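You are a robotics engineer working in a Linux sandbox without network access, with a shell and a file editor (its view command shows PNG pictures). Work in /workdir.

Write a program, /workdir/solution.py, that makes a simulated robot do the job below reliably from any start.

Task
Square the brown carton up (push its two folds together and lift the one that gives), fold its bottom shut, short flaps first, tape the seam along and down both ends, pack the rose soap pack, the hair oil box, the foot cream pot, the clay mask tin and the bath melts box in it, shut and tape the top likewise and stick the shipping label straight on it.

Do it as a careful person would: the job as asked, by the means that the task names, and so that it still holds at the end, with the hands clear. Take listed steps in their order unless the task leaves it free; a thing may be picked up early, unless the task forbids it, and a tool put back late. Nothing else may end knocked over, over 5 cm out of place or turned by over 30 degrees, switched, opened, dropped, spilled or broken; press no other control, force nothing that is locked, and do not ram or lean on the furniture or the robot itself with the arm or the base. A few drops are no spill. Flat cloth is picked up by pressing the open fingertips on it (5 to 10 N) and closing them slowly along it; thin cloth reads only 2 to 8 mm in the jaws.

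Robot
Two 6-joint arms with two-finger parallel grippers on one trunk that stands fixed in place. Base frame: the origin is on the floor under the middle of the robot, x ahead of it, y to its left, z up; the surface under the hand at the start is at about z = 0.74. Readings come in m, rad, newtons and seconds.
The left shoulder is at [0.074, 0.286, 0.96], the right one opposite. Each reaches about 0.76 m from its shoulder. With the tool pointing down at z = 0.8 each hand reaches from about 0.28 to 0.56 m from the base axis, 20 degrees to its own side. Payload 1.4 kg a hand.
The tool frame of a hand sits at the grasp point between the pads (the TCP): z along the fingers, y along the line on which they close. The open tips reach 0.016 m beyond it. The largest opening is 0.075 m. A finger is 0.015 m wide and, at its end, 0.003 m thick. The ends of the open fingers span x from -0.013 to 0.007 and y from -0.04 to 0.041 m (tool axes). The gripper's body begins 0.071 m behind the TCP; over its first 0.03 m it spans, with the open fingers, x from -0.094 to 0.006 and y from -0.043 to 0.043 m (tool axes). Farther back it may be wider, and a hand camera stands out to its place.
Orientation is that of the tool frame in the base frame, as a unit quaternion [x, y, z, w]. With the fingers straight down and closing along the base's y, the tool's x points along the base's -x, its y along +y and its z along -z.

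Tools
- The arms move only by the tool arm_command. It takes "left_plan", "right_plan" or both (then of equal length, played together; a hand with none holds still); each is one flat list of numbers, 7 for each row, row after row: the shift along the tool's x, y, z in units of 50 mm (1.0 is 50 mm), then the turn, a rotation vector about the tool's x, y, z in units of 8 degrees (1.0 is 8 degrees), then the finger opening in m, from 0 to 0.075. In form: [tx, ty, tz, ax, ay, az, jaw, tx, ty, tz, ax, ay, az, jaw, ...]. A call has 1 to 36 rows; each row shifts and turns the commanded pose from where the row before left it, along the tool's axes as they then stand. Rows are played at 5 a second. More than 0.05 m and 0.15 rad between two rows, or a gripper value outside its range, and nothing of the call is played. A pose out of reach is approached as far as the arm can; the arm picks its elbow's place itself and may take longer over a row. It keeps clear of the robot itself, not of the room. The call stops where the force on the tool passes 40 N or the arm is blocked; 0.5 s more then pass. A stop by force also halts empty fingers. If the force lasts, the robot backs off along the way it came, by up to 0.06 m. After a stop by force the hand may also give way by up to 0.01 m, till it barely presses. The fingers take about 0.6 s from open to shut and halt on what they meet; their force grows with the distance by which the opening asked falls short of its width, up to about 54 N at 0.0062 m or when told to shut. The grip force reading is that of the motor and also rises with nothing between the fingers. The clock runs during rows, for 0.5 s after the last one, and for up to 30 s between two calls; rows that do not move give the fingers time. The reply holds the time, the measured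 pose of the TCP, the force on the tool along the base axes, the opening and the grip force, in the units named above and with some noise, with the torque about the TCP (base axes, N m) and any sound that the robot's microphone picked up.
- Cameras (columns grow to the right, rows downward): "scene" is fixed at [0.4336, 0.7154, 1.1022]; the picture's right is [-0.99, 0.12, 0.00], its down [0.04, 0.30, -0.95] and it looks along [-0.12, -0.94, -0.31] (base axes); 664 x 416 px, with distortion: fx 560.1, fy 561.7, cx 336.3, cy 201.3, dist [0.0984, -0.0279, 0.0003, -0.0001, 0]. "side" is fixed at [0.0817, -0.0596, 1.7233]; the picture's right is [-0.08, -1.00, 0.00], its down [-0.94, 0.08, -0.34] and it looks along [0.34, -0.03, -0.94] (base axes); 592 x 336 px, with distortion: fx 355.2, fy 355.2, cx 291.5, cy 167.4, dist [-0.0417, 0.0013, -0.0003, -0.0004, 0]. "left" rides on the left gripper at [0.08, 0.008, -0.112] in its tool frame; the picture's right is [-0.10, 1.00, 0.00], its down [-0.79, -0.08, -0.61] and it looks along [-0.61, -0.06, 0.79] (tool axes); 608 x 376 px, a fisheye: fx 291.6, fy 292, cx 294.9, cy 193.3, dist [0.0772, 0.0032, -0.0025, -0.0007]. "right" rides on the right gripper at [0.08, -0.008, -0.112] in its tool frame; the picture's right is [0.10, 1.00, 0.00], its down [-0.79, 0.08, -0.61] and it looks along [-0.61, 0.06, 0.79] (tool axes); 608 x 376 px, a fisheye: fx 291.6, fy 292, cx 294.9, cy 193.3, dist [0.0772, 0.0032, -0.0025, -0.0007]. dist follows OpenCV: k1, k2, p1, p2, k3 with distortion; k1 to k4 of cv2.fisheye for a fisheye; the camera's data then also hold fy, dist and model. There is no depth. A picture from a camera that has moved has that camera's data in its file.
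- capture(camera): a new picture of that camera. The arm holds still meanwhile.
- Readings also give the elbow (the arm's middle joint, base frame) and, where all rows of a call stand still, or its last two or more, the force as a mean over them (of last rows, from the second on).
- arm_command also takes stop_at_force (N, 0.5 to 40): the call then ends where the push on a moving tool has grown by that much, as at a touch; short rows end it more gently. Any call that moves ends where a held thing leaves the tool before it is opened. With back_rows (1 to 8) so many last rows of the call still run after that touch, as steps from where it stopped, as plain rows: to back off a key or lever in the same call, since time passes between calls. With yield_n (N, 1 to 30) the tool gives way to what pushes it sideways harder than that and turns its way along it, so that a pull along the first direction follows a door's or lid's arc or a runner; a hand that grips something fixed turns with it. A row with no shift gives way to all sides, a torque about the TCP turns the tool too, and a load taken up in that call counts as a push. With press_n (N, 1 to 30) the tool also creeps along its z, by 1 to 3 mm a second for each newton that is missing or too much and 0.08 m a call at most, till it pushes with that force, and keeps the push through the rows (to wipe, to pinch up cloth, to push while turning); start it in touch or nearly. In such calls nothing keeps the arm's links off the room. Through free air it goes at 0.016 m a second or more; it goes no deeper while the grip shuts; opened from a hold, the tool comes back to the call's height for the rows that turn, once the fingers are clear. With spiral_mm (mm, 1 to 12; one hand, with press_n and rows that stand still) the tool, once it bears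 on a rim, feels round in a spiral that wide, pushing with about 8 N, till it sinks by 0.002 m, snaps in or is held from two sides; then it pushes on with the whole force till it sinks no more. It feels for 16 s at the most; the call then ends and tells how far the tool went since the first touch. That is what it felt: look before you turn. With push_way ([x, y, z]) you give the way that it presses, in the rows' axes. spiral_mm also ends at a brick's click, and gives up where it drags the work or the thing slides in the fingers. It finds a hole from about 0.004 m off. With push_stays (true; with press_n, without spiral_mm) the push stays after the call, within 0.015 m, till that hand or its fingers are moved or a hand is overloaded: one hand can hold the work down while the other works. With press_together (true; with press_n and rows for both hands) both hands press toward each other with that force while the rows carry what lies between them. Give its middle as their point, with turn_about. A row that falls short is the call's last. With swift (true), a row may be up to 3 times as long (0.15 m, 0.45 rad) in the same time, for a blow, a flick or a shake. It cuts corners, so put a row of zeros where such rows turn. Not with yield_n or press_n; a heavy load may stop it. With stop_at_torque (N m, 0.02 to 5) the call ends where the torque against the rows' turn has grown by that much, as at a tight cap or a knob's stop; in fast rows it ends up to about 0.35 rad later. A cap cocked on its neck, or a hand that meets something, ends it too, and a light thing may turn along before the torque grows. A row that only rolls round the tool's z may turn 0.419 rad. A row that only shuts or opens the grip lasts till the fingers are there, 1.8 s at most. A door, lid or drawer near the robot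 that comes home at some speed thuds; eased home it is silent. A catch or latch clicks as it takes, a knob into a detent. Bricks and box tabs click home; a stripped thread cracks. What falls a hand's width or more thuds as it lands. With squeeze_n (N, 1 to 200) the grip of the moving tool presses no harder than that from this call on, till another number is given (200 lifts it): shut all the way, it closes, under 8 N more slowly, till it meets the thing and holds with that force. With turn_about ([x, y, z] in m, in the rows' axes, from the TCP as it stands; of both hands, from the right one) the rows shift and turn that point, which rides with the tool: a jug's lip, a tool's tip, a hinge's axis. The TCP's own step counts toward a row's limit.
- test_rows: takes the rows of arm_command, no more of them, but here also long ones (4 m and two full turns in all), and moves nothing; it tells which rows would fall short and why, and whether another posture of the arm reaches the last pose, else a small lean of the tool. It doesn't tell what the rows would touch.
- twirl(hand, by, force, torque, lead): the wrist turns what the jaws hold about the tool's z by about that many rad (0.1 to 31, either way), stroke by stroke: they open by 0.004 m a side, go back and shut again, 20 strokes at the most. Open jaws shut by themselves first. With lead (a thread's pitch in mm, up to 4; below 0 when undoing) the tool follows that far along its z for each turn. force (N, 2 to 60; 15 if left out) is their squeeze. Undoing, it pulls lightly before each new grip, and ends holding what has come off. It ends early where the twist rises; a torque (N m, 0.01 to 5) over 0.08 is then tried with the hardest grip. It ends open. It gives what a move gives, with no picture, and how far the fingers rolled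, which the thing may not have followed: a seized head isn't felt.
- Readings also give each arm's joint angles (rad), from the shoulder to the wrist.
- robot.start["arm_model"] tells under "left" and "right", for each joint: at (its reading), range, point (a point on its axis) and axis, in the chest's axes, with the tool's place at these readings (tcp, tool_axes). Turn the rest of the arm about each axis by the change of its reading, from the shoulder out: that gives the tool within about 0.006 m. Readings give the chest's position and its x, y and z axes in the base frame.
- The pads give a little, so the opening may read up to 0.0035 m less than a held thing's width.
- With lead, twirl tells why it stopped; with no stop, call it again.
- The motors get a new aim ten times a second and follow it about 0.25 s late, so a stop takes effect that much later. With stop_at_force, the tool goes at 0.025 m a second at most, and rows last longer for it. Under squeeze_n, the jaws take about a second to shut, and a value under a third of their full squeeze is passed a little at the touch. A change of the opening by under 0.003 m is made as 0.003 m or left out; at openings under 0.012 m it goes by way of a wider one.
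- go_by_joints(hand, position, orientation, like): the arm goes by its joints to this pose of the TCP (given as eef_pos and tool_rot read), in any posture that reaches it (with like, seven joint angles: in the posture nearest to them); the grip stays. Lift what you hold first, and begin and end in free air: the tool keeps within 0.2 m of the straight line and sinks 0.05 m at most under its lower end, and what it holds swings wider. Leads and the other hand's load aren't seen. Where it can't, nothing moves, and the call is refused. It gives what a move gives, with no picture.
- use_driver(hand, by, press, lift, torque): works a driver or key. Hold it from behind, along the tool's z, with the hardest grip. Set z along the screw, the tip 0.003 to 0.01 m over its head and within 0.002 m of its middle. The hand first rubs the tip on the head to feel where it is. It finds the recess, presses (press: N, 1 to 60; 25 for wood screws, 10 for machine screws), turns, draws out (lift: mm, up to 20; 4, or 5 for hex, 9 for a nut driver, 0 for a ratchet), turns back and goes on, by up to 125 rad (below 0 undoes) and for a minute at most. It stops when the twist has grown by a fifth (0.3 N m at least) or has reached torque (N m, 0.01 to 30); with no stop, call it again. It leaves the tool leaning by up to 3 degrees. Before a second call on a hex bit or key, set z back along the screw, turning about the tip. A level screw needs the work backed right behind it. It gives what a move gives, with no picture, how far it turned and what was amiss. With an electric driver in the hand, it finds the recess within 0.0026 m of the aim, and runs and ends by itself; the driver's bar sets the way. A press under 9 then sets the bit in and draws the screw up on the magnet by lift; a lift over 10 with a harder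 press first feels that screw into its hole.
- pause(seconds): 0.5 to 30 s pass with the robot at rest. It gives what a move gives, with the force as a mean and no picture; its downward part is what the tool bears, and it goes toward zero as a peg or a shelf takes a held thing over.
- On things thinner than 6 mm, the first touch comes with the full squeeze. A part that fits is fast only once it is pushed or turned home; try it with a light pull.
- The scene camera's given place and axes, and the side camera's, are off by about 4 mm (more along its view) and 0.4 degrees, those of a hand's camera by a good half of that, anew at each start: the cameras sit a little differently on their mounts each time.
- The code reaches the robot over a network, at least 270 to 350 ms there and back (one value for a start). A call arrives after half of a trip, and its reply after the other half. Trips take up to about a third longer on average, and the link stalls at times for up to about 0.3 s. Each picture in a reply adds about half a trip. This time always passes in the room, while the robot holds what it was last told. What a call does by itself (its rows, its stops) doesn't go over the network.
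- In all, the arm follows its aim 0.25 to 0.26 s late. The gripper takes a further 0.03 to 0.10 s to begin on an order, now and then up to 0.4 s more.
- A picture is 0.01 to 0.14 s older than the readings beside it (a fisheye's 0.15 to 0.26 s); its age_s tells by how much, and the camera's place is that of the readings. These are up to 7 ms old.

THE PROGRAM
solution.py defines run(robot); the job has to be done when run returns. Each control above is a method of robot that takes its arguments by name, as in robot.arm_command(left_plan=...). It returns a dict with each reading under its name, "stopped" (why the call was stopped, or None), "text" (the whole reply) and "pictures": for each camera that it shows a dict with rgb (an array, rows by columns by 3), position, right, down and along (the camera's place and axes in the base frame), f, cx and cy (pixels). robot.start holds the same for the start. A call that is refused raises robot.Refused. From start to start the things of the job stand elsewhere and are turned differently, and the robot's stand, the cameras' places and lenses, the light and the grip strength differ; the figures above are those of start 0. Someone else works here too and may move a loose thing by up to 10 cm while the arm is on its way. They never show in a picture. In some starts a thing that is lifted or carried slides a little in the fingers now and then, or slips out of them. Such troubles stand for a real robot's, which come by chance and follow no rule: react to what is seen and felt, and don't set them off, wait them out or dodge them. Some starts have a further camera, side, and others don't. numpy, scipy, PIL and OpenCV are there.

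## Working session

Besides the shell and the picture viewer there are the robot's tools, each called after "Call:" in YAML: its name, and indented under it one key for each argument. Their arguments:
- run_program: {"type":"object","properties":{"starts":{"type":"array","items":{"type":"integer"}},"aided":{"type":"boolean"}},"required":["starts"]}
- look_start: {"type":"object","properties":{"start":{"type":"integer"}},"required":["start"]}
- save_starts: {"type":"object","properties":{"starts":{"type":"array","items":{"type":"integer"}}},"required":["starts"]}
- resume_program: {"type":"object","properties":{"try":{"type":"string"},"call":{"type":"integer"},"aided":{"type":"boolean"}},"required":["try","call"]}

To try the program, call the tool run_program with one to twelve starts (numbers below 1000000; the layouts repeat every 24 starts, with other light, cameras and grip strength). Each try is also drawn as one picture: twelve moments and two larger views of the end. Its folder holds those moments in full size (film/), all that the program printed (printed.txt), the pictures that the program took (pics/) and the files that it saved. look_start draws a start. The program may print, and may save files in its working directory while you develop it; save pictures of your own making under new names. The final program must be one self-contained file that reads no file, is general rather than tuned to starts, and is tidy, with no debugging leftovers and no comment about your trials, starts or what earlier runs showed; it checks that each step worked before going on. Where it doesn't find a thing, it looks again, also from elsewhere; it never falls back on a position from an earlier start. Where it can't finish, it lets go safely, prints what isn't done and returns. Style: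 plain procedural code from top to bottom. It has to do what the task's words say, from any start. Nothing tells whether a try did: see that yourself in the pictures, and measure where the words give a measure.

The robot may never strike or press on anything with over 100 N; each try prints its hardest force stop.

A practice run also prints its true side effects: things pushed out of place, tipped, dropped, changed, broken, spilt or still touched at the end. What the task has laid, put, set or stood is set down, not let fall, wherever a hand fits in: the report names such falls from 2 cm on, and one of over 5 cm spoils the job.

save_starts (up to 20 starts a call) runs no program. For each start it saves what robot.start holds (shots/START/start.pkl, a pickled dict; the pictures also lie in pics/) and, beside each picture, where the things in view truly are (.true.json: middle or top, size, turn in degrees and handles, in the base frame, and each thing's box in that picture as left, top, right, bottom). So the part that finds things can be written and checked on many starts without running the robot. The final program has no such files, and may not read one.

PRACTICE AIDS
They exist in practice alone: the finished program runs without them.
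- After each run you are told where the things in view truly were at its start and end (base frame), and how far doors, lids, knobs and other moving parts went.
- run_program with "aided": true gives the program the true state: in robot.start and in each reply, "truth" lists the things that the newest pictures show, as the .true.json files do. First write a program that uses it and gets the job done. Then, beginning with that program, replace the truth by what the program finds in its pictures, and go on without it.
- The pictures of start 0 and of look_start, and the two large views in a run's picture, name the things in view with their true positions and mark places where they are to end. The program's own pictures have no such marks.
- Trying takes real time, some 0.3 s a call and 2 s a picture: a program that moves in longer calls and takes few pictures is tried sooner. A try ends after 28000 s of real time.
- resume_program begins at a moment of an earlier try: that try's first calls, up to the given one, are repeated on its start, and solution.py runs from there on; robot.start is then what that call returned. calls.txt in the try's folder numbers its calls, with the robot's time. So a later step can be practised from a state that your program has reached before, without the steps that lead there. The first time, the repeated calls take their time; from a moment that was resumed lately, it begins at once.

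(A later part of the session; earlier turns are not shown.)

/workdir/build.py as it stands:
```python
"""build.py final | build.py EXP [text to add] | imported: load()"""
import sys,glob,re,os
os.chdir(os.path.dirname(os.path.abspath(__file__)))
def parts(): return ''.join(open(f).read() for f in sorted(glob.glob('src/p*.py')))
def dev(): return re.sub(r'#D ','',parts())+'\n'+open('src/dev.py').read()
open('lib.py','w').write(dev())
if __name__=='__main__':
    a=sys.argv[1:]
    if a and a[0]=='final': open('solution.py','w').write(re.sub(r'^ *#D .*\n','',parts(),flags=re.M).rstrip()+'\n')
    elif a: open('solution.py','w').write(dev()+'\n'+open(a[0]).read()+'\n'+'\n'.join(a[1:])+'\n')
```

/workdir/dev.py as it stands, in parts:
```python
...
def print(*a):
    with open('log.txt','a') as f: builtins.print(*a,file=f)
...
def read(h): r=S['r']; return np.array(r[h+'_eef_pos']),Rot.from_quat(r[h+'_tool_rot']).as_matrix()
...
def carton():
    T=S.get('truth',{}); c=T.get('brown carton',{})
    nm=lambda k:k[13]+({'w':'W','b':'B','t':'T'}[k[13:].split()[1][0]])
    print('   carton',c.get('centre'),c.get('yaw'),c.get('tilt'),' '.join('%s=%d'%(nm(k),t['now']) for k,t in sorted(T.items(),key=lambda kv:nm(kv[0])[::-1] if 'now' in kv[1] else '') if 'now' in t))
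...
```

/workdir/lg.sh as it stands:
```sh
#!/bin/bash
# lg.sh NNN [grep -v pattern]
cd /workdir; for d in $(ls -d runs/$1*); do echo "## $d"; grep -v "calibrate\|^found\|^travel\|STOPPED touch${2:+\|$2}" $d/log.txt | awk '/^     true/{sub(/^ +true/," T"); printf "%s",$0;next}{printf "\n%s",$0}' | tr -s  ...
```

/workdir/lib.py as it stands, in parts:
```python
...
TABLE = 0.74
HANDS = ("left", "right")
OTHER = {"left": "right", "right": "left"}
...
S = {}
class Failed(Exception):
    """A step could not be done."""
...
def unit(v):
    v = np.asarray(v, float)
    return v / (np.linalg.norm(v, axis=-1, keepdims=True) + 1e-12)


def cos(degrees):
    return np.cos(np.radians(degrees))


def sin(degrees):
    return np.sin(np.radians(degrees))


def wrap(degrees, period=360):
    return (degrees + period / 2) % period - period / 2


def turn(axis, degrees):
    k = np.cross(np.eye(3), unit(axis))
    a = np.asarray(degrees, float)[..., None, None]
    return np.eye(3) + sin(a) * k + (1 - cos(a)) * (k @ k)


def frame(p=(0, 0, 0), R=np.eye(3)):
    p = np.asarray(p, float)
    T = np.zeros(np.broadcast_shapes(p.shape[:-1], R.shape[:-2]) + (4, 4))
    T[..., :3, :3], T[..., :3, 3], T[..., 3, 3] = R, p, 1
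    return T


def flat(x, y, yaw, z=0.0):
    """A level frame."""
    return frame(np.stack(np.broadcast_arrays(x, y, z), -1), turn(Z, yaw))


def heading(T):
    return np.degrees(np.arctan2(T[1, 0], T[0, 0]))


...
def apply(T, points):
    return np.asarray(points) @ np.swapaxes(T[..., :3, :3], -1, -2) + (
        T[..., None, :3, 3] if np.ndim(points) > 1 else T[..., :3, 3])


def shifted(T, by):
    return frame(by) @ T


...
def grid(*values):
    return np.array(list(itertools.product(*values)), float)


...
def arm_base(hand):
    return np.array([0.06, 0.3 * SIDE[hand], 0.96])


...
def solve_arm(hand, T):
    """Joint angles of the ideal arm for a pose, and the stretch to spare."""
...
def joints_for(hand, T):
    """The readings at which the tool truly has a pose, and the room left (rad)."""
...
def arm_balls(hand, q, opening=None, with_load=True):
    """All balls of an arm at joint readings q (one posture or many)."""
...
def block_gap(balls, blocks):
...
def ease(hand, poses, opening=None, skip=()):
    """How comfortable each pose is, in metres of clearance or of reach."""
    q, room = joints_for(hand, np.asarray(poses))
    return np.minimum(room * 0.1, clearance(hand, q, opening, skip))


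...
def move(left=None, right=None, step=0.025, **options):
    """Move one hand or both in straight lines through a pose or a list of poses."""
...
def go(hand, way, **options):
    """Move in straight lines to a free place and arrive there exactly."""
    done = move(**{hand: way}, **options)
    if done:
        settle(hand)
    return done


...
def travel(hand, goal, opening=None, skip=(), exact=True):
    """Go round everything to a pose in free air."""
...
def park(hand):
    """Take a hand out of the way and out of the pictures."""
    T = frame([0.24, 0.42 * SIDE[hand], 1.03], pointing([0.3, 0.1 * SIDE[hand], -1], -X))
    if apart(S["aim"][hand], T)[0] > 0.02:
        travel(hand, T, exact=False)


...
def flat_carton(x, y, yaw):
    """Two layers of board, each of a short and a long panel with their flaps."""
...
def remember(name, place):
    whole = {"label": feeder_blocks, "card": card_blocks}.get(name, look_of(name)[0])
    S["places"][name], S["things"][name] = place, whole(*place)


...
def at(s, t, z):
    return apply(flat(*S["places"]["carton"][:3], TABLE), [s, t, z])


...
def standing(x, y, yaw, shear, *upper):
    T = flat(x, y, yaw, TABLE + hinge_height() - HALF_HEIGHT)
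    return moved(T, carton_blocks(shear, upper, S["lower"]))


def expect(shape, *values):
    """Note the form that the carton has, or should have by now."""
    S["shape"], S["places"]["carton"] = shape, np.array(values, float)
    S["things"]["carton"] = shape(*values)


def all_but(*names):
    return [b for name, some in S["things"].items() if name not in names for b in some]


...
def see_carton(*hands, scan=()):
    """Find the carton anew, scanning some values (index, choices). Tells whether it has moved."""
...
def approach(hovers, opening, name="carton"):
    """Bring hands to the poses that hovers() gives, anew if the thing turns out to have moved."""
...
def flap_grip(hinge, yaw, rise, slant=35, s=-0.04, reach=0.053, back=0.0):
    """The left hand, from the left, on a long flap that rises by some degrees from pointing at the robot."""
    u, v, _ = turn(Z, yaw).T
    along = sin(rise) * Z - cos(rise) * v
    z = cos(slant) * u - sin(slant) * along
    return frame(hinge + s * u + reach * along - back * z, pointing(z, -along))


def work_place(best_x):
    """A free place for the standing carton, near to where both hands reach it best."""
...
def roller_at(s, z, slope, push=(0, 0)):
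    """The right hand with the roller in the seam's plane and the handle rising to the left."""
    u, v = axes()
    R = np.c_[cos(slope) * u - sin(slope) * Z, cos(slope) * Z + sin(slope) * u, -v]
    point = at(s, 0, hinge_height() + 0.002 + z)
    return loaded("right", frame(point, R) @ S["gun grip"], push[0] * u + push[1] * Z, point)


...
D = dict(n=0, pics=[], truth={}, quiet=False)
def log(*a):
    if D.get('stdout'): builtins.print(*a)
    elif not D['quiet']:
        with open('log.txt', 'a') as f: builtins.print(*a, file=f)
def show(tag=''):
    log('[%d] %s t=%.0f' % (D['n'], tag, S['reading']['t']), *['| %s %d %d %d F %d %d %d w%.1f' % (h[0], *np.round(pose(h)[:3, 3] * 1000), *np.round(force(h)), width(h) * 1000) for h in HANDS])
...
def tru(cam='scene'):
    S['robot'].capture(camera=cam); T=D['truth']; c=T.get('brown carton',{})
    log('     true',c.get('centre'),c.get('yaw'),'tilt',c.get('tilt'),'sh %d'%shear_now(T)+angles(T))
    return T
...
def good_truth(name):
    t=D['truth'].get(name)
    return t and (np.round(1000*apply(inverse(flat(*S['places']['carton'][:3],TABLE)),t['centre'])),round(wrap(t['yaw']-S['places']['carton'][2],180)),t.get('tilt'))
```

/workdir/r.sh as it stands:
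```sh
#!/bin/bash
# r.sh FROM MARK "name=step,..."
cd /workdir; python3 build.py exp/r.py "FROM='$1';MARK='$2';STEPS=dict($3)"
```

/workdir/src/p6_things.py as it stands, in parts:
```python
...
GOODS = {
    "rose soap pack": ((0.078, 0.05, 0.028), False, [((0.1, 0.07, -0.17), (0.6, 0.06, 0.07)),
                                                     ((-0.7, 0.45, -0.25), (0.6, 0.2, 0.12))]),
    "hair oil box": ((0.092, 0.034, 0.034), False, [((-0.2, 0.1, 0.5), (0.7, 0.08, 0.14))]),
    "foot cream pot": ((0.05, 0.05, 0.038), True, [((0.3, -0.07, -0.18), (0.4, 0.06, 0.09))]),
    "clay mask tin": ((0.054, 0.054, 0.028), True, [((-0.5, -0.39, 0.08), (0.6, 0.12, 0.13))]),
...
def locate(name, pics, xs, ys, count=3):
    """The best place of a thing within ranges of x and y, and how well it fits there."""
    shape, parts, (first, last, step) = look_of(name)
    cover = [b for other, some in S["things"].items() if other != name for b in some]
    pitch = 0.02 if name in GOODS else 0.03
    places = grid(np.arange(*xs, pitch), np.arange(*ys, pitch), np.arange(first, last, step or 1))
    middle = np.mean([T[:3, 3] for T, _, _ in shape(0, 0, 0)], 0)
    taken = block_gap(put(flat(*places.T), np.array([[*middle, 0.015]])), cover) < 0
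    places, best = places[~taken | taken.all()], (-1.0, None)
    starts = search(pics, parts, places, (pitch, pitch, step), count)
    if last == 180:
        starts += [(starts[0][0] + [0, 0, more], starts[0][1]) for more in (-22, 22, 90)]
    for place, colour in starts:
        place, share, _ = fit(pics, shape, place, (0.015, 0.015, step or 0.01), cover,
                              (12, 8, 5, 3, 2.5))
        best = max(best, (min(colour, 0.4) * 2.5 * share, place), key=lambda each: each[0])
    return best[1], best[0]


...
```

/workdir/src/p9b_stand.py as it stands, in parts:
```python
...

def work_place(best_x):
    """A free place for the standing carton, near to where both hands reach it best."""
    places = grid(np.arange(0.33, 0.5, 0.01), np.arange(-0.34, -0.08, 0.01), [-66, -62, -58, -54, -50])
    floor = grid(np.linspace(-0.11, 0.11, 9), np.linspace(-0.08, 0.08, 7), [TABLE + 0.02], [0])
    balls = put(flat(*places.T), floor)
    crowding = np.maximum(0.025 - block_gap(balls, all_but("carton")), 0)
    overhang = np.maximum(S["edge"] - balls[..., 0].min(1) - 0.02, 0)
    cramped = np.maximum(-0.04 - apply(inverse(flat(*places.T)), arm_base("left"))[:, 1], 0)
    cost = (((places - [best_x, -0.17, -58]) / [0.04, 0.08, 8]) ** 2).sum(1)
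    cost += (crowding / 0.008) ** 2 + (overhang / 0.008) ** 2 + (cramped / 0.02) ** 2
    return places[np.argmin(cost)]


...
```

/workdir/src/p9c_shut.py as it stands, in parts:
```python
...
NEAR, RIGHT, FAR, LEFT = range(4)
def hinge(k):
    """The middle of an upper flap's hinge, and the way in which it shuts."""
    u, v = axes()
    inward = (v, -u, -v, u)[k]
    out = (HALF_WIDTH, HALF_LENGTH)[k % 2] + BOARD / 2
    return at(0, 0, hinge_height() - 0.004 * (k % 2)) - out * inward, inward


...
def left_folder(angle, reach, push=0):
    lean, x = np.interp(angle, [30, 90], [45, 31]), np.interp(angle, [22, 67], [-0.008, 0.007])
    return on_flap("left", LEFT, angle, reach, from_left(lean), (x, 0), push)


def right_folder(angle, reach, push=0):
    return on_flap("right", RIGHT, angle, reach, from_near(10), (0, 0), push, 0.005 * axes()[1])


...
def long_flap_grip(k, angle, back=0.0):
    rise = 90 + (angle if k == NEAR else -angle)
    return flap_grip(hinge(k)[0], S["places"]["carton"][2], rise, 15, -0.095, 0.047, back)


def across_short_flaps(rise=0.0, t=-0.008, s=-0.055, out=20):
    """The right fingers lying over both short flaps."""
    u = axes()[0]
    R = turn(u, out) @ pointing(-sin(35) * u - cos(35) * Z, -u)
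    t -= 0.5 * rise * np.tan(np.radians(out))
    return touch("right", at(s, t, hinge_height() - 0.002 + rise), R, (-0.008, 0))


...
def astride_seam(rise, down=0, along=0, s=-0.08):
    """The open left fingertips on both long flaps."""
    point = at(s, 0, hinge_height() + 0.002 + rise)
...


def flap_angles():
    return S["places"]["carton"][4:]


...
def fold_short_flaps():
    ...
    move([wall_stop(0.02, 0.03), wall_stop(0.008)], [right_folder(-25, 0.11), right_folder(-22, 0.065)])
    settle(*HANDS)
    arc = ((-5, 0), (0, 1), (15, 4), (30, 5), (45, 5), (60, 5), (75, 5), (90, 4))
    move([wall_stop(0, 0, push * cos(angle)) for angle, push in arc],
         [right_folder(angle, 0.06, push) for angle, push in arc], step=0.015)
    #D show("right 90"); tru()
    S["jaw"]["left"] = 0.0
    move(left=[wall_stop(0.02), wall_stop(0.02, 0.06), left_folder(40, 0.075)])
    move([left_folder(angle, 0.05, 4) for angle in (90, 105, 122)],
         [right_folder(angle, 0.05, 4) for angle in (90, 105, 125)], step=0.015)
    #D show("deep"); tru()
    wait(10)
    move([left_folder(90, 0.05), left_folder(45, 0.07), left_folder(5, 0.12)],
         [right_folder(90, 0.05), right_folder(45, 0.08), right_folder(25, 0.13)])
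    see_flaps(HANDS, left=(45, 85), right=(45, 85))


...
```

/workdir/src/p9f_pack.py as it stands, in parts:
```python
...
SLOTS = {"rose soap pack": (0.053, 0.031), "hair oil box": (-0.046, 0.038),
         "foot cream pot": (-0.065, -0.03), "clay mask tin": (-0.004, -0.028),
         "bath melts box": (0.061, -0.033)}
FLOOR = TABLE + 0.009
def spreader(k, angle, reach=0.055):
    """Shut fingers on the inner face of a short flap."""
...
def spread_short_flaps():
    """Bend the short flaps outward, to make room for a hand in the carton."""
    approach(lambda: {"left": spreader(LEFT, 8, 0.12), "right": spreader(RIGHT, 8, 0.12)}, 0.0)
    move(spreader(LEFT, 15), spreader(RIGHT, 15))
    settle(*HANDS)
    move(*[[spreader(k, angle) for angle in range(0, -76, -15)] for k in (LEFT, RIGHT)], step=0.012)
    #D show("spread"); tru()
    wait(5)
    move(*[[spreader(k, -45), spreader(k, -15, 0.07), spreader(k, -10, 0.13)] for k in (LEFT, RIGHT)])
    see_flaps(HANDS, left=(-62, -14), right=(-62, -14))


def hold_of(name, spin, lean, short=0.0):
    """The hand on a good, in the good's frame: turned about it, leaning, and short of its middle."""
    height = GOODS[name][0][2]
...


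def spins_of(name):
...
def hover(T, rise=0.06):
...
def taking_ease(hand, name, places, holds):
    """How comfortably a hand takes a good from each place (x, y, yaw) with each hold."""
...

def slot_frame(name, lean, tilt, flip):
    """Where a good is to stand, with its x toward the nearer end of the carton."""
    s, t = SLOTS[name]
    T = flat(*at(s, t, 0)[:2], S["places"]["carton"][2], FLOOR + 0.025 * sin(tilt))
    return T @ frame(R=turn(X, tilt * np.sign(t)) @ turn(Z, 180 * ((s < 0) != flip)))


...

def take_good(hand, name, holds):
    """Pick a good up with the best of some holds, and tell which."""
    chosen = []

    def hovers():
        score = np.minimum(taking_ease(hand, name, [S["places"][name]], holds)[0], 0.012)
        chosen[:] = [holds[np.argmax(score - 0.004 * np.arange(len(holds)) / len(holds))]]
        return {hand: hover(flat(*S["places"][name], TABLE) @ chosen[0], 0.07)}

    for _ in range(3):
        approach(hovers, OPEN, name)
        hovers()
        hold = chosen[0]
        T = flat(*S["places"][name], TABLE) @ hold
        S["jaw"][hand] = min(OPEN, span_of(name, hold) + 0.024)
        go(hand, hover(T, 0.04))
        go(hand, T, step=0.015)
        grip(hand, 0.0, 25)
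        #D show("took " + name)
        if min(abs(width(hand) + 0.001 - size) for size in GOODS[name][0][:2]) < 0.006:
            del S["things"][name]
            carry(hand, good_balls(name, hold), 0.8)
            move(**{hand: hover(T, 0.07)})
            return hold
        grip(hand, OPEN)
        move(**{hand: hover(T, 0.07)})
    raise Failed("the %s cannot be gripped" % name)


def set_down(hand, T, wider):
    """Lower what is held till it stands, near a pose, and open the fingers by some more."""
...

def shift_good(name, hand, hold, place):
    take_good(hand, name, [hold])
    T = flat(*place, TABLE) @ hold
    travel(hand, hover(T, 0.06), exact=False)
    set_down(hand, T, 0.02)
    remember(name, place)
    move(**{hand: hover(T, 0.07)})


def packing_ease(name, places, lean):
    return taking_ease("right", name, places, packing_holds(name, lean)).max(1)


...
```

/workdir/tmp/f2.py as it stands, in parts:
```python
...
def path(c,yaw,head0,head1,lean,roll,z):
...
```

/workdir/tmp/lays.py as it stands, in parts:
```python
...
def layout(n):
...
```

```bash
cd /workdir; N=70 ./lg.sh 071
```

```text
## runs/071_start6

 seen [ 0.43 -0.179 -55.091 92.43 3.117 0.251 -3.127 0.486] 0.82 err 0 -1 yaw -0.1 sh 87 bT=3
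 [382] STOPPED stopped in row 2 (left hand): the force on the tool passed its limit at 47 N (the readings are from 
[383] spread t=686 | l 333 -46 861 F 3 -6 2 w0.0 | r 515 -309 868 F -6 2 4 w0.0 T [0.491, -0.139, 0.79] -57.0 tilt 90 sh 87 bT=3 lT=-82 rT=-72
 seen [ 0.434 -0.187 -55.614 92.016 2.837 -42.447 -2.646 -35.704] 0.75 err 1 0 yaw 0.4 sh 87 bT=3 lT=-47 rT=-41
== spread at call 390 t=695
choose right inside [22. 11. 0.] ease 0.006
shift rose soap pack 0.015 ('left', array([ 0.404, 0.175, 60. ]))
 seen rose soap pack [ 0.445 0.178 77.552] 0.59 err 2 11 yaw 0.6
[402] took rose soap pack t=718 | l 445 175 764 F 1 0 0 w49.8 | r 238 -418 1029 F 1 0 1 w0.0
[408] set t=727 | l 402 174 765 F 2 -2 1 w49.8 | r 239 -418 1029 F 0 1 1 w0.0
 off [-1.253 0.888 -0.806]
 seen rose soap pack [ 0.397 0.163 61.143] 0.68 err 0 -3 yaw 1.1
[422] took rose soap pack t=752 | l 242 422 1028 F 0 0 0 w69.8 | r 396 160 767 F 3 5 4 w49.8
 seen [ 0.434 -0.188 -55.738 91.734 3.232 -43.286 -1.153 -46.72 ] 0.66 err 0 -1 yaw 0.3 sh 87 bT=3 lT=-47 rT=-41
[433] inside t=768 | l 242 422 1028 F 1 -1 0 w69.8 | r 486 -214 833 F -4 -1 0 w49.8
[435] set t=772 | l 242 422 1028 F 0 0 -1 w69.8 | r 482 -215 781 F 1 1 -3 w49.8
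 off [-0.626 -0.835 1.781] T [0.495, -0.141, 0.79] -56.0 tilt 90 sh 87 bT=3 lT=-47 rT=-41
 good (array([51., 27., 21.]), 0, 0)
== soap at call 438 t=776
choose right inside [22. 11. 0.] ease 0.007
shift hair oil box 0.014 ('left', array([ 0.404, 0.175, 60. ]))
 seen hair oil box [ 0.535 0.185 78.468] 0.81 err 0 2 yaw 0.5
[449] took hair oil box t=796 | l 539 185 765 F 4 0 4 w33.8 | r 241 -421 1033 F 1 0 1 w57.8
[455] set t=806 | l 403 176 766 F 3 0 1 w33.8 | r 241 -421 1033 F 0 0 0 w57.8
 off [-1.319 0.767 -0.008]
 seen hair oil box [ 0.403 0.175 70.997] 0.72 err 1 -1 yaw -0.0
[469] took hair oil box t=831 | l 240 420 1027 F 1 0 0 w53.8 | r 402 174 763 F 1 1 0 w33.8
 seen [ 0.433 -0.186 -55.741 92.616 2.754 -46.507 -2.02 -45.267] 0.77 err 0 1 yaw 0.3 sh 87 bT=3 lT=-47 rT=-41
[480] inside t=846 | l 240 420 1027 F 0 0 0 w53.8 | r 437 -130 834 F 1 2 0 w33.8
[482] set t=850 | l 240 420 1027 F 0 0 0 w53.8 | r 438 -130 779 F -2 0 0 w33.8
 off [2.332 0.426 0.086] T [0.495, -0.141, 0.79] -56.0 tilt 90 sh 87 bT=3 lT=-47 rT=-41
 good (array([-44., 36., 24.]), -1, 0)
== oil at call 485 t=854
```

```bash
cd /workdir; python3 - <<'E'
def sub(p,a,b):
    s=open(p).read(); assert a in s,(p,a); open(p,'w').write(s.replace(a,b))
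p='src/p9f_pack.py'
sub(p,'range(0, -76, -15)','range(0, -65, -16)')
sub(p,'''    take_good(hand, name, [hold])
    T = flat(*place, TABLE) @ hold
''','''    take_good(hand, name, [hold])
    T = flat(*place, TABLE) @ hold
    place = place + [0, 0, 0 if GOODS[name][1] else wrap(heading(hold @ frame(R=turn(Z, 90))), 90)]
''')
sub('src/p6_things.py','''        starts += [(starts[0][0] + [0, 0, more], starts[0][1]) for more in (-22, 22, 90)]
''','''        (x, y, yaw), colour = starts[0]
        starts += [((x + along * cos(yaw), y + along * sin(yaw), yaw + more), colour)
                   for along, more in ((0, -22), (0, 22), (0, 90), (0.012, 0), (-0.012, 0))]
''')
p='src/p9c_shut.py'
sub(p,'''    move([left_folder(angle, 0.05, 4) for angle in (90, 105, 122)],''','''    crease_short_flaps()


def fold_spread_flaps():
    """Both hands fold the short flaps in, each pushing against the other."""
    def hovers():
        return {"left": left_folder(flap_angles()[LEFT] - 12, 0.125),
                "right": right_folder(flap_angles()[RIGHT] - 12, 0.125)}

    approach(hovers, 0.0)
    arcs = [np.linspace(flap_angles()[k] - 22, 75, 9) for k in (LEFT, RIGHT)]
    move(left_folder(arcs[0][0], 0.085), right_folder(arcs[1][0], 0.085))
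    move([left_folder(angle, 0.06, 3) for angle in arcs[0][1:]],
         [right_folder(angle, 0.06, 3) for angle in arcs[1][1:]], step=0.015)
    #D show("75"); tru()
    crease_short_flaps()


def crease_short_flaps():
    """Bend both short flaps well past level, so that they stay low."""
    move([left_folder(angle, 0.05, 4) for angle in (90, 105, 122)],''')
sub(p,'''    return flap_grip(hinge(k)[0], S["places"]["carton"][2], rise, 15, -0.095, 0.047, back)
''','''    options = np.array([flap_grip(hinge(k)[0], S["places"]["carton"][2], rise, slant, -0.095, 0.047, back)
                        for slant in (15,)])
    return options[0]
''')
E
python3 build.py; cat > tmp/t4.py <<'E'
import sys; sys.path.insert(0,"/workdir/tmp")
from lays import *
S['weight']={}; S['held']=dict.fromkeys(HANDS)
def lg(k,angle,back,slant): return flap_grip(hinge(k)[0],S['places']['carton'][2],90+(angle if k==NEAR else -angle),slant,-0.095,0.047,back)
for n in range(24):
    layout(n); w=work_place(0.42); S['lower']=(90,)*4; expect(standing,*w,90,0,0,0,0)
    for k in GOODS: del S['things'][k]
    r=[]
    for k in (FAR,NEAR):
        for sl in (15,25,35):
            e=ease('left',[lg(k,*a,sl) for a in[(0,.07),(0,0),(30,0),(62,0),(62,.06)]],0.03,('carton','arm')); r.append('%3d@%d'%(1000*e.min(),e.argmin()))
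        r.append('|')
    o=dict(lf=('left',[left_folder(-55,.125),left_folder(-60,.085),left_folder(122,.05)]),rf=('right',[right_folder(-55,.125),right_folder(-60,.085),right_folder(125,.05)]),sp=('left',[spreader(LEFT,8,.12),spreader(LEFT,15),spreader(LEFT,-64)]),sr=('right',[spreader(RIGHT,8,.12),spreader(RIGHT,-64)]),
      ch=('right',[across_short_flaps(0.09,s=-0.025),across_short_flaps(),across_short_flaps(0.095,-0.012,-0.035,35)]),a=('left',[astride_seam(0.065,s=-0.1),astride_seam(0)]),tp=('right',[roller_at(0.15,-0.02,97),roller_at(0.125,-0.07,97),roller_at(0.02,0.012,78)]))
    print(n,w,*r,*['%s %d'%(k,1000*ease(h,P,0.01,('carton','arm')).min()) for k,(h,P) in o.items()])
E
python3 tmp/t4.py; ./r.sh 071 oil "pot=lambda:pack_good('foot cream pot'),tin=lambda:pack_good('clay mask tin'),melts=lambda:pack_good('bath melts box'),short=fold_spread_flaps"
```

```text
0 [  0.41  -0.18 -58.  ]  -6@4  10@4  18@4 |   3@4  13@0  32@0 | lf 32 rf 19 sp 15 sr 23 ch 32 a 32 tp 32
1 [  0.41  -0.18 -58.  ]  -6@4  10@4  18@4 |   3@4  13@0  32@0 | lf 32 rf 19 sp 15 sr 23 ch 32 a 32 tp 32
2 [  0.42  -0.23 -58.  ]   1@4  16@4  23@4 |  15@4  23@0  32@0 | lf 32 rf 11 sp 10 sr 20 ch 29 a 32 tp 32
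3 [  0.41  -0.18 -58.  ]  -6@4  10@4  18@4 |   3@4  13@0  32@0 | lf 32 rf 19 sp 15 sr 23 ch 32 a 32 tp 32
4 [  0.39  -0.25 -54.  ] -14@4  -3@4  10@4 | -20@0 -14@0  14@1 | lf 22 rf 16 sp 12 sr 25 ch 21 a 32 tp 32
5 [  0.42  -0.21 -58.  ]   0@4  15@4  23@4 |  11@4  23@0  32@0 | lf 32 rf 12 sp 11 sr 20 ch 32 a 32 tp 32
6 [  0.45  -0.18 -54.  ]   6@4  22@4  32@4 |   9@4  32@0  32@0 | lf 32 rf 11 sp 12 sr 10 ch 28 a 32 tp 32
7 [  0.41  -0.19 -58.  ]  -5@4  10@4  18@4 |   5@4  13@0  32@0 | lf 32 rf 18 sp 13 sr 23 ch 32 a 32 tp 32
8 [  0.41  -0.18 -58.  ]  -6@4  10@4  18@4 |   3@4  13@0  32@0 | lf 32 rf 19 sp 15 sr 23 ch 32 a 32 tp 32
9 [  0.41  -0.18 -58.  ]  -6@4  10@4  18@4 |   3@4  13@0  32@0 | lf 32 rf 19 sp 15 sr 23 ch 32 a 32 tp 32
10 [  0.41  -0.18 -58.  ]  -6@4  10@4  18@4 |   3@4  13@0  32@0 | lf 32 rf 19 sp 15 sr 23 ch 32 a 32 tp 32
11 [  0.41  -0.18 -58.  ]  -6@4  10@4  18@4 |   3@4  13@0  32@0 | lf 32 rf 19 sp 15 sr 23 ch 32 a 32 tp 32
12 [  0.41  -0.18 -58.  ]  -6@4  10@4  18@4 |   3@4  13@0  32@0 | lf 32 rf 19 sp 15 sr 23 ch 32 a 32 tp 32
13 [  0.43  -0.28 -58.  ]   5@2  22@4  29@4 |  28@4  32@0  32@0 | lf 12 rf 11 sp 10 sr 15 ch 15 a 32 tp 32
14 [  0.41  -0.18 -58.  ]  -6@4  10@4  18@4 |   3@4  13@0  32@0 | lf 32 rf 19 sp 15 sr 23 ch 32 a 32 tp 32
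15 [  0.4   -0.23 -58.  ]  -6@4   5@4  14@4 |   4@0   3@0  29@0 | lf 32 rf 20 sp 11 sr 25 ch 31 a 32 tp 32
16 [  0.41  -0.18 -58.  ]  -6@4  10@4  18@4 |   3@4  13@0  32@0 | lf 32 rf 19 sp 15 sr 23 ch 32 a 32 tp 32
17 [  0.4   -0.29 -58.  ]  -4@4   5@4  14@4 |   4@0   3@0  29@0 | lf 10 rf 9 sp 11 sr 23 ch 17 a 32 tp 32
18 [  0.42  -0.21 -58.  ]   0@4  15@4  23@4 |  11@4  23@0  32@0 | lf 32 rf 12 sp 11 sr 20 ch 32 a 32 tp 32
19 [  0.43  -0.23 -58.  ]   6@4  20@4  29@4 |  18@4  32@0  32@0 | lf 26 rf 11 sp 10 sr 17 ch 27 a 32 tp 32
20 [  0.41  -0.18 -58.  ]  -6@4  10@4  18@4 |   3@4  13@0  32@0 | lf 32 rf 19 sp 15 sr 23 ch 32 a 32 tp 32
21 [  0.41  -0.18 -58.  ]  -6@4  10@4  18@4 |   3@4  13@0  32@0 | lf 32 rf 19 sp 15 sr 23 ch 32 a 32 tp 32
22 [  0.42  -0.21 -58.  ]   0@4  15@4  23@4 |  11@4  23@0  32@0 | lf 32 rf 12 sp 11 sr 20 ch 32 a 32 tp 32
23 [  0.44  -0.25 -58.  ]  14@4  25@4  32@4 |  24@4  32@0  32@0 | lf 14 rf 9 sp 10 sr 13 ch 21 a 32 tp 32
```

Call:
resume_program:
  try: "071_start6"
  call: 485
  aided: true

```text
start 6: the program ran to its end; ended at 854 s after 0 calls; force stops 1, the hardest at 47 N; side effects: none; picture: runs/072_start6/film.png
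truly, at the start (base frame, m): brown carton middle [0.525, -0.155, 0.742], turned -90.0 degrees; rose soap pack middle [0.443, 0.167, 0.754], turned 77.0 degrees; brown carton inside top [0.483, -0.155, 0.818], turned -90.0 degrees; hair oil box middle [0.535, 0.183, 0.757], turned 78.0 degrees; foot cream pot middle [0.4, -0.02, 0.759], turned -7.0 degrees; clay mask tin middle [0.543, 0.063, 0.754], turned 20.0 degrees; bath melts box middle [0.421, 0.079, 0.758], turned 4.0 degrees; shipping label middle [0.64, 0.115, 0.815], turned -90.0 degrees; purple face cloth middle [0.452, 0.385, 0.768], its own corners [[0.475, 0.497, 0.743], [0.511, 0.38, 0.745], [0.418, 0.271, 0.743], [0.516, 0.402, 0.786]], 21% lying open; brown carton left bottom flap middle [0.443, -0.125, 0.748], turned to 0.0 degrees (shut 90.0, open 0.0); brown carton front bottom flap middle [0.439, -0.155, 0.742], turned to 0.0 degrees (shut 90.0, open 0.0); brown carton back bottom flap middle [0.439, -0.305, 0.751], turned to 0.0 degrees (shut 90.0, open 0.0); brown carton left wall middle [0.525, -0.125, 0.748], turned to 2.0 degrees (shut 90.0, open 0.0); brown carton right bottom flap middle [0.443, -0.335, 0.744], turned to -0.0 degrees (shut 90.0, open 0.0); brown carton back wall middle [0.525, -0.305, 0.751], turned to 178.0 degrees (shut 90.0, open 0.0); brown carton left top flap middle [0.607, -0.125, 0.748], turned to 0.0 degrees (shut 90.0, open 0.0)
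truly, at the end (base frame, m): brown carton middle [0.495, -0.141, 0.79], turned -56.0 degrees; rose soap pack middle [0.491, -0.212, 0.761], turned -56.0 degrees; brown carton inside top [0.431, -0.184, 0.748], turned -56.0 degrees; hair oil box middle [0.439, -0.131, 0.764], turned 124.0 degrees; foot cream pot middle [0.399, -0.015, 0.759], turned -7.0 degrees; clay mask tin middle [0.543, 0.063, 0.754], turned 20.0 degrees; bath melts box middle [0.421, 0.079, 0.758], turned 4.0 degrees; shipping label middle [0.64, 0.115, 0.815], turned -90.0 degrees; brown carton front top flap middle [0.496, -0.14, 0.876], turned to -1.4 degrees (shut 90.0, open 0.0); brown carton left top flap middle [0.356, -0.076, 0.86], turned to -47.3 degrees (shut 90.0, open 0.0); brown carton back top flap middle [0.373, -0.231, 0.876], turned to 3.0 degrees (shut 90.0, open 0.0); brown carton left wall middle [0.373, -0.098, 0.79], turned to 87.4 degrees (shut 90.0, open 0.0); brown carton right top flap middle [0.508, -0.295, 0.863], turned to -41.1 degrees (shut 90.0, open 0.0); brown carton back wall middle [0.371, -0.232, 0.79], turned to 92.6 degrees (shut 90.0, open 0.0); brown carton left bottom flap middle [0.396, -0.129, 0.745], turned to 89.7 degrees (shut 90.0, open 0.0); brown carton front bottom flap middle [0.463, -0.162, 0.742], turned to 90.1 degrees (shut 90.0, open 0.0)
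truly, parts that move: brown carton left bottom flap turns from 90 (shut) to 0 (open) degrees: 0 at the start, 0 to 89.8 on the way, 89.7 at the end; brown carton front bottom flap turns from 90 (shut) to 0 (open) degrees: 0 at the start, 0 to 90.1 on the way, 90.1 at the end; brown carton back bottom flap turns from 90 (shut) to 0 (open) degrees: 0 at the start, 0 to 90 on the way, 90 at the end; brown carton left wall turns from 90 (shut) to 0 (open) degrees: 2 at the start, 2 to 87.4 on the way, 87.4 at the end; brown carton right bottom flap turns from 90 (shut) to 0 (open) degrees: -0 at the start, -0 to 89.8 on the way, 89.8 at the end; brown carton back wall turns from 90 (shut) to 0 (open) degrees: 178 at the start, 92.6 to 178 on the way, 92.6 at the end; brown carton left top flap turns from 90 (shut) to 0 (open) degrees: 0 at the start, -82.4 to 2.5 on the way, -47.3 at the end; brown carton front top flap turns from 90 (shut) to 0 (open) degrees: -2.2 at the start, -2.2 to -1.4 on the way, -1.4 at the end
```

```bash
cd /workdir; N=70 ./lg.sh 072
```

```text
## runs/072_start6

choose right inside [-6. 11. 1.] ease 0.003
shift foot cream pot -0.005 ('right', array([0.404, 0. , 0. ]))
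FAILED the foot cream pot is out of reach
```

```bash
cd /workdir; python3 - <<'E'
def sub(p,a,b):
    s=open(p).read(); assert a in s,(p,a); open(p,'w').write(s.replace(a,b))
p='src/p9f_pack.py'; s=open(p).read()
i=s.index('def slot_frame'); j=s.index('def take_good')
s=s[:i]+'''def in_slot(name, lean, rise=0.0):
    """The right hand with a good in the carton, leaning toward the nearer end and the nearer side."""
    s, t = SLOTS[name]
    T = flat(*at(s, t, 0)[:2], S["places"]["carton"][2], FLOOR + 0.005 + rise)
    return T @ frame(R=turn(X, 12 * np.sign(t)) @ turn(Z, 180 * (s < 0))) @ hold_of(name, 0, lean)


def slot_leans(name):
    """The least and the greatest lean with which the right hand fits in."""
    leans = np.arange(-12, 41, 4)
    poses = [[in_slot(name, lean, rise) for rise in (0.008, 0.04, 0.08, 0.12)] for lean in leans]
    score = ease("right", poses, GOODS[name][0][1] + 0.004, ("arm", "table", *GOODS)).min(1)
    return leans[score > min(0.004, score.max() - 0.002)][[0, -1]]


def holds_for(name, leans, spins=None):
    return [hold_of(name, spin, lean) for lean in leans for spin in spins or spins_of(name)]


def any_holds(name):
    """All holds on a good, the better ones first."""
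    holds = holds_for(name, (15, 0, 30, 40, 47))
    if GOODS[name][1]:
        return holds
    return [hold_of(name, spin + skew, lean, short) for short in (0, 0.21 * GOODS[name][0][0])
            for skew in (0, 12, -12) for lean in (15, 0, 30, 40, 47) for spin in spins_of(name)]


def best_ease(hand, name, holds):
    return taking_ease(hand, name, [S["places"][name]], holds).max()


def free_spots(name, hands, leans, margin):
    """Free places for a good, and how comfortably some hand could take it from there."""
    spots = grid(np.arange(S["edge"] + 0.06, 0.6, 0.025), np.arange(-0.3, 0.23, 0.025))
    balls = np.c_[spots, np.full((len(spots), 2), [TABLE + 0.03, np.hypot(*GOODS[name][0][:2]) / 2])]
    spots = spots[(block_gap(balls[:, None], all_but(name)) > 0.012)
                  & (block_gap(balls[:, None], S["things"]["carton"]) > margin)]
    places = np.array([(*spot, yaw) for spot in spots for yaw in range(0, 360, 30)]).reshape(-1, 3)
    holds = holds_for(name, leans, [0])
    rating = np.max([taking_ease(hand, name, places, holds).max(1) for hand in hands], 0)
    rating = rating.reshape(len(spots), *((12, 1) if GOODS[name][1] else (2, 6)))
    return places, np.broadcast_to(rating.max(1, keepdims=True), rating.shape).ravel()


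def plan_shift(name, places, rating):
    """How comfortably a good can be brought to one of some rated places, and how: hand, hold, place."""
    rating = np.minimum(rating, 0.02) - 0.005 * np.hypot(*(places - S["places"][name])[:, :2].T)
    holds, best = any_holds(name), (-1.0, None)
    for hand in HANDS:
        taking = np.minimum(taking_ease(hand, name, [S["places"][name]], holds)[0], 0.018)
        taking -= 0.004 * np.arange(len(holds)) / len(holds)
        for k in np.argsort(-taking)[:10]:
            some = rating > best[0] + 0.001
            if taking[k] > best[0] + 0.001 and some.any():
                score = np.minimum(taking_ease(hand, name, places[some], [holds[k]])[:, 0], rating[some])
                if min(score.max(), taking[k]) > best[0]:
                    best = min(score.max(), taking[k]), (hand, holds[k], places[some][score.argmax()])
    return best


def plan_gathering(name):
    """The shift that a good needs now, if it would be hard to reach beside the open carton."""
    things, place = dict(S["things"]), S["places"]["carton"]
    del S["things"][name]
    S["lower"] = (90, 90, 90, 90)
    future = standing(*work_place(0.42, 0.08), 90, 0, -40, 0, -40)
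    S["things"] = {key: things[key] for key in things if key not in GOODS} | {"carton": future}
    how = None
    if max(best_ease(hand, name, any_holds(name)) for hand in HANDS) < 0.01:
        S["things"] = things | {"carton": future + flat_carton(*place[:3])}
        spots = free_spots(name, HANDS, (15, 35), 0.045)
        S["things"] = things
        score, how = plan_shift(name, *spots)
        #D log("gather", name, "%.3f" % score, how and (how[0], how[2]))
    S["things"], S["lower"] = things, (0, 0, 0, 0)
    return how


def plan_packing(name):
    """How comfortably a good can be taken for packing, with which holds, and the shift it needs first."""
    least, most = slot_leans(name)
    holds = holds_for(name, (*np.linspace(least, most, 3)[[1, 0, 2]], most + 6, least - 6))
    score = best_ease("right", name, holds)
    if score < 0.008:
        better, how = plan_shift(name, *free_spots(name, ["right"], (least, most), 0.03))
        if better > score + 0.002:
            return better, holds, how
    return score, holds, None


'''+s[j:]
i=s.index('def packing_ease')
s=s[:i]+'''def gather_goods():
    for name in sorted(GOODS, key=lambda name: -S["places"][name][0]):
        how = plan_gathering(name)
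        if how:
            shift_good(name, *how)


def pack_good(name):
    for _ in range(3):
        score, holds, how = plan_packing(name)
        #D log("pack", name, slot_leans(name), "%.3f" % score, how and (how[0], how[2]))
        if score < -0.006:
            raise Failed("the %s is out of reach" % name)
        if not how:
            break
        shift_good(name, *how)
    park("left")
    hold = take_good("right", name, holds)
    lean = np.degrees(np.arcsin(hold[2, 0])) * -1
    lean = np.clip(lean, *slot_leans(name))
    travel("right", in_slot(name, lean, 0.19), exact=False)
    see_carton("right")
    go("right", in_slot(name, lean, 0.18))
    go("right", in_slot(name, lean, 0.055))
    T = in_slot(name, lean)
    set_down("right", T, 0.008)
    move(right=[shifted(T, -0.035 * T[:3, 2]), shifted(T, 0.07 * Z), shifted(T, 0.18 * Z)])
    #D tru("right"); log("     good", good_truth(name))


'''
s=s.replace("np.degrees(np.arcsin(hold[2, 0])) * -1","-np.degrees(np.arcsin(hold[2, 0]))").replace('''def shift_good(name, hand, hold, place):
''','''def shift_good(name, hand, hold, place):
    park(OTHER[hand])
''')
open(p,'w').write(s)
p='src/p9b_stand.py'
sub(p,'def work_place(best_x):','def work_place(best_x, elbow_room=0.0):')
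sub(p,'''    return places[np.argmin(cost)]''','''    goods = [b for name in GOODS for b in S["things"].get(name, [])]
    cost += (np.maximum(elbow_room - block_gap(balls, goods), 0) / 0.025) ** 2
    return places[np.argmin(cost)]''')
p='src/p9c_shut.py'
sub(p,'''    options = np.array([flap_grip(hinge(k)[0], S["places"]["carton"][2], rise, slant, -0.095, 0.047, back)
                        for slant in (15,)])
    return options[0]
''','''    slant = 30 if S["lower"][0] else 15
    return flap_grip(hinge(k)[0], S["places"]["carton"][2], rise, slant, -0.095, 0.047, back)
''')
E
python3 build.py; cat > tmp/t5.py <<'E'
import sys; sys.path.insert(0,"/workdir/tmp")
from lays import *
D['stdout']=0; D['quiet']=1
S['weight']={}; S['held']=dict.fromkeys(HANDS)
for n in map(int,sys.argv[1:]):
    layout(n); t0=time.time(); r=[]
    for k in sorted(GOODS,key=lambda k:-S['places'][k][0]):
        how=plan_gathering(k)
        if how: r.append('G:%s %s %d %s'%(k.split()[1][:3],how[0][0],1000*best_ease(how[0],k,[how[1]]),how[2][:2])); remember(k,how[2])
    w=work_place(0.42,0.08); S['lower']=(90,)*4; expect(standing,*w,90,0,-36,0,-36); r.append(str(w))
    for k in GOODS:
        sc,H,how=plan_packing(k); r.append('%s %d%s'%(k.split()[1][:3],sc*1000,how[0][0] if how else '')); del S['things'][k]
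    print(n,*r,'%.0fs'%(time.time()-t0),flush=True)
E
(python3 tmp/t5.py $(seq 0 11) > tmp/o1 &  python3 tmp/t5.py $(seq 12 23) > tmp/o2; wait); cat tmp/o1 tmp/o2
```

```text
0 [  0.39  -0.23 -58.  ] soa 14 oil 15r cre 23 mas 32 mel 17r 6s
1 G:mel r -37 [0.43  0.225] [  0.42  -0.22 -58.  ] soa 18l oil 17l cre 21 mas 15l mel 9 5s
2 [  0.42  -0.28 -58.  ] soa 10l oil 15l cre 26 mas 15l mel 32 6s
3 [  0.41  -0.18 -58.  ] soa 31 oil 18l cre 32 mas 16 mel 13l 5s
4 G:mel r -14 [0.505 0.175] G:mas r 24 [0.33 0.15] [  0.42  -0.21 -58.  ] soa 11r oil 14l cre 19 mas 32 mel 17l 6s
5 [  0.42  -0.26 -58.  ] soa 18 oil 16l cre 32 mas 31 mel 11 3s
6 [  0.45  -0.24 -58.  ] soa 19 oil 15l cre 22 mas 16l mel 32 3s
7 G:soa r 7 [0.335 0.1  ] [  0.43  -0.23 -58.  ] soa 30 oil 18l cre 9 mas 19 mel 16r 5s
8 G:mel l 6 [0.545 0.1  ] [  0.41  -0.18 -58.  ] soa 23 oil 0l cre 32 mas 10 mel 19 3s
9 G:oil l -20 [0.48 0.15] [  0.42  -0.2  -58.  ] soa 18l oil 17l cre 32 mas 24 mel 26 3s
10 G:mel l 1 [0.555 0.225] G:mas l 22 [0.38 0.05] [  0.41  -0.19 -58.  ] soa 15l oil 16l cre 23 mas 32 mel 17l 5s
11 [  0.42  -0.2  -58.  ] soa 32 oil 18 cre 24 mas 17l mel 16l 5s
12 [  0.41  -0.21 -58.  ] soa 32 oil 13 cre 32 mas 28 mel 17r 4s
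13 G:cre r 20 [0.28  0.175] [  0.42  -0.21 -58.  ] soa 17l oil 17l cre 32 mas 32 mel 5r 8s
14 G:cre l 20 [0.409 0.075] [  0.41  -0.18 -58.  ] soa 17l oil 17l cre 24 mas 8 mel 16r 6s
15 G:mel l 27 [0.505 0.225] G:cre l -1 [0.355 0.075] [  0.41  -0.18 -58.  ] soa 9 oil 13 cre 23 mas 32 mel 18l 5s
16 [  0.41  -0.18 -58.  ] soa 18l oil 17l cre 32 mas 10 mel 17r 4s
17 G:mel r 14 [0.504 0.1  ] G:mas r 23 [0.354 0.175] [  0.41  -0.26 -58.  ] soa 18l oil 23 cre 14 mas 17l mel 27 10s
18 [  0.42  -0.26 -58.  ] soa 25 oil 16 cre 28 mas 23 mel 18 2s
19 G:cre l 32 [0.46 0.  ] [  0.42  -0.23 -58.  ] soa 24 oil 16l cre 32 mas 9 mel 0r 7s
20 [  0.41  -0.19 -58.  ] soa 13 oil 17l cre 32 mas 18l mel 17l 5s
21 [  0.41  -0.18 -58.  ] soa 20 oil 17l cre 32 mas 32 mel 17l 5s
22 G:mel r 19 [0.413 0.125] G:mas r 23 [0.313 0.025] G:oil l -7 [0.513 0.15 ] [  0.44  -0.25 -58.  ] soa 7l oil 18l cre 16 mas 32 mel 32 6s
23 G:cre l 30 [0.377 0.1  ] [  0.41  -0.23 -58.  ] soa 13 oil 10l cre 32 mas 13 mel 20 4s
```

```bash
cd /workdir; python3 - <<'E'
def sub(p,a,b):
    s=open(p).read(); assert a in s,(p,a); open(p,'w').write(s.replace(a,b))
sub('src/p9f_pack.py','''    del S["things"][name]
    S["lower"] = (90, 90, 90, 90)
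''','''    S["lower"] = (90, 90, 90, 90)
''')
E
python3 build.py; cat > tmp/t6.py <<'E'
import sys; sys.path.insert(0,"/workdir/tmp")
from lays import *
S['weight']={}; S['held']=dict.fromkeys(HANDS)
for n,k,h in[(1,'bath melts box','right'),(4,'bath melts box','right'),(9,'hair oil box','left'),(8,'bath melts box','left'),(8,'hair oil box','left'),(22,'hair oil box','left')]:
    layout(n); print(n,k,S['places'][k],S['places']['label'])
    out=unit(np.r_[S['places'][k][:2],0.96]-arm_base(h)); hd=np.degrees(np.arctan2(out[1],out[0])); sp=min(spins_of(k),key=lambda a:abs(wrap(a+S['places'][k][2]-hd)))
    for lean in(30,40,47,52):
        T=flat(*S['places'][k],TABLE)@hold_of(k,sp,lean); P=np.array([T,hover(T)]); q,room=joints_for(h,P); B=arm_balls(h,q,0.07)
        print('  off %d lean'%wrap(sp+S['places'][k][2]-hd),lean,room.round(2),solve_arm(h,P)[1].round(3),np.degrees(q[0]).round(),{m[:7]:int(1000*block_gap(B,b).min()) for m,b in S['things'].items() if m!=k and block_gap(B,b).min()<0.015},'cam %d'%(1000*(apply(T,[.085,0,-.119])[2]-.022-TABLE)))
E
python3 tmp/t6.py
```

```text
1 bath melts box [   0.726   -0.135 -122.   ] [  0.662   0.093 -11.   ]
  off 44 lean 30 [-0.95 -0.99] [-0.091 -0.095] [ 11.  86.  14.  58.  68. -43.] {'carton': 6} cam 64
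  off 44 lean 40 [-0.66 -0.67] [-0.062 -0.063] [  9.  87.  14.  50.  61. -41.] {} cam 39
  off 44 lean 47 [-0.48 -0.46] [-0.044 -0.042] [  8.  89.  14.  42.  56. -39.] {'carton': 9} cam 21
  off 44 lean 52 [-0.35 -0.32] [-0.032 -0.028] [  7.  90.  14.  37.  52. -37.] {'carton': 4} cam 8
4 bath melts box [   0.675   -0.049 -158.   ] [0.54  0.015 0.   ]
  off 0 lean 30 [-0.49 -0.5 ] [-0.045 -0.046] [22. 86. 14. 50. 90.  0.] {'label': -24} cam 64
  off 0 lean 40 [-0.09 -0.05] [-0.005 -0.001] [22. 88. 14. 38. 90.  0.] {'label': -20} cam 39
  off 0 lean 47 [0.16 0.24] [0.02  0.028] [22. 74. 47. 12. 90.  0.] {'label': -21} cam 21
  off 0 lean 52 [0.32 0.43] [0.036 0.047] [22. 70. 57. -0. 90.  0.] {'label': -24} cam 8
9 hair oil box [  0.634   0.006 -27.   ] [0.59  0.115 0.   ]
  off 0 lean 30 [-0.29 -0.31] [-0.025 -0.026] [27. 86. 14. 50. 90.  0.] {'bath me': 5, 'label': -25} cam 64
  off 0 lean 40 [0.11 0.15] [0.015 0.019] [27. 74. 42. 23. 90.  0.] {'label': -20} cam 39
  off 0 lean 47 [0.37 0.44] [0.041 0.048] [27. 67. 60.  5. 90.  0.] {'clay ma': 8, 'bath me': 10, 'label': -25} cam 21
  off 0 lean 52 [0.53 0.64] [0.057 0.068] [27. 65. 69. -6. 90.  0.] {'clay ma': 3, 'bath me': 6, 'label': -28} cam 8
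8 bath melts box [  0.712   0.144 116.   ] [0.514 0.231 4.   ]
  off 39 lean 30 [-0.75 -0.78] [-0.071 -0.074] [ 16.  86.  14.  57. 110.  38.] {'label': -17} cam 64
  off 39 lean 40 [-0.44 -0.44] [-0.04 -0.04] [ 18.  87.  14.  47. 116.  37.] {'label': 3} cam 39
  off 39 lean 47 [-0.24 -0.22] [-0.02  -0.017] [ 19.  89.  14.  40. 121.  35.] {} cam 21
  off 39 lean 52 [-0.11 -0.06] [-0.007 -0.002] [ 20.  90.  14.  34. 125.  33.] {} cam 8
8 hair oil box [   0.422    0.209 -107.   ] [0.514 0.231 4.   ]
  off 87 lean 30 [0.4  0.37] [0.156 0.137] [ 22.  38. 105.  39. 120.  95.] {'label': -13} cam 64
  off 87 lean 40 [0.29 0.25] [0.148 0.13 ] [ 26.  41. 103.  43. 129. 102.] {'label': -12} cam 39
  off 87 lean 47 [0.19 0.15] [0.139 0.123] [ 29.  45. 100.  48. 136. 107.] {'rose so': 14, 'foot cr': 6, 'label': -12} cam 21
  off 87 lean 52 [0.12 0.07] [0.132 0.117] [ 31.  47.  98.  52. 140. 111.] {'rose so': 11, 'foot cr': 5, 'label': -13} cam 8
22 hair oil box [ 0.48   0.063 90.   ] [0.547 0.026 0.   ]
  off -60 lean 30 [0.86 0.73] [0.09  0.079] [ 24.  50.  83.  33.  62. -62.] {'label': -13} cam 64
  off -60 lean 40 [0.88 0.87] [0.107 0.097] [ 21.  49.  89.  25.  53. -63.] {'label': -12} cam 39
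  off -60 lean 47 [0.76 0.75] [0.117 0.108] [ 19.  49.  93.  19.  46. -64.] {'label': -10} cam 21
  off -60 lean 52 [0.67 0.66] [0.123 0.116] [ 17.  49.  95.  15.  41. -63.] {'label': -10} cam 8
```

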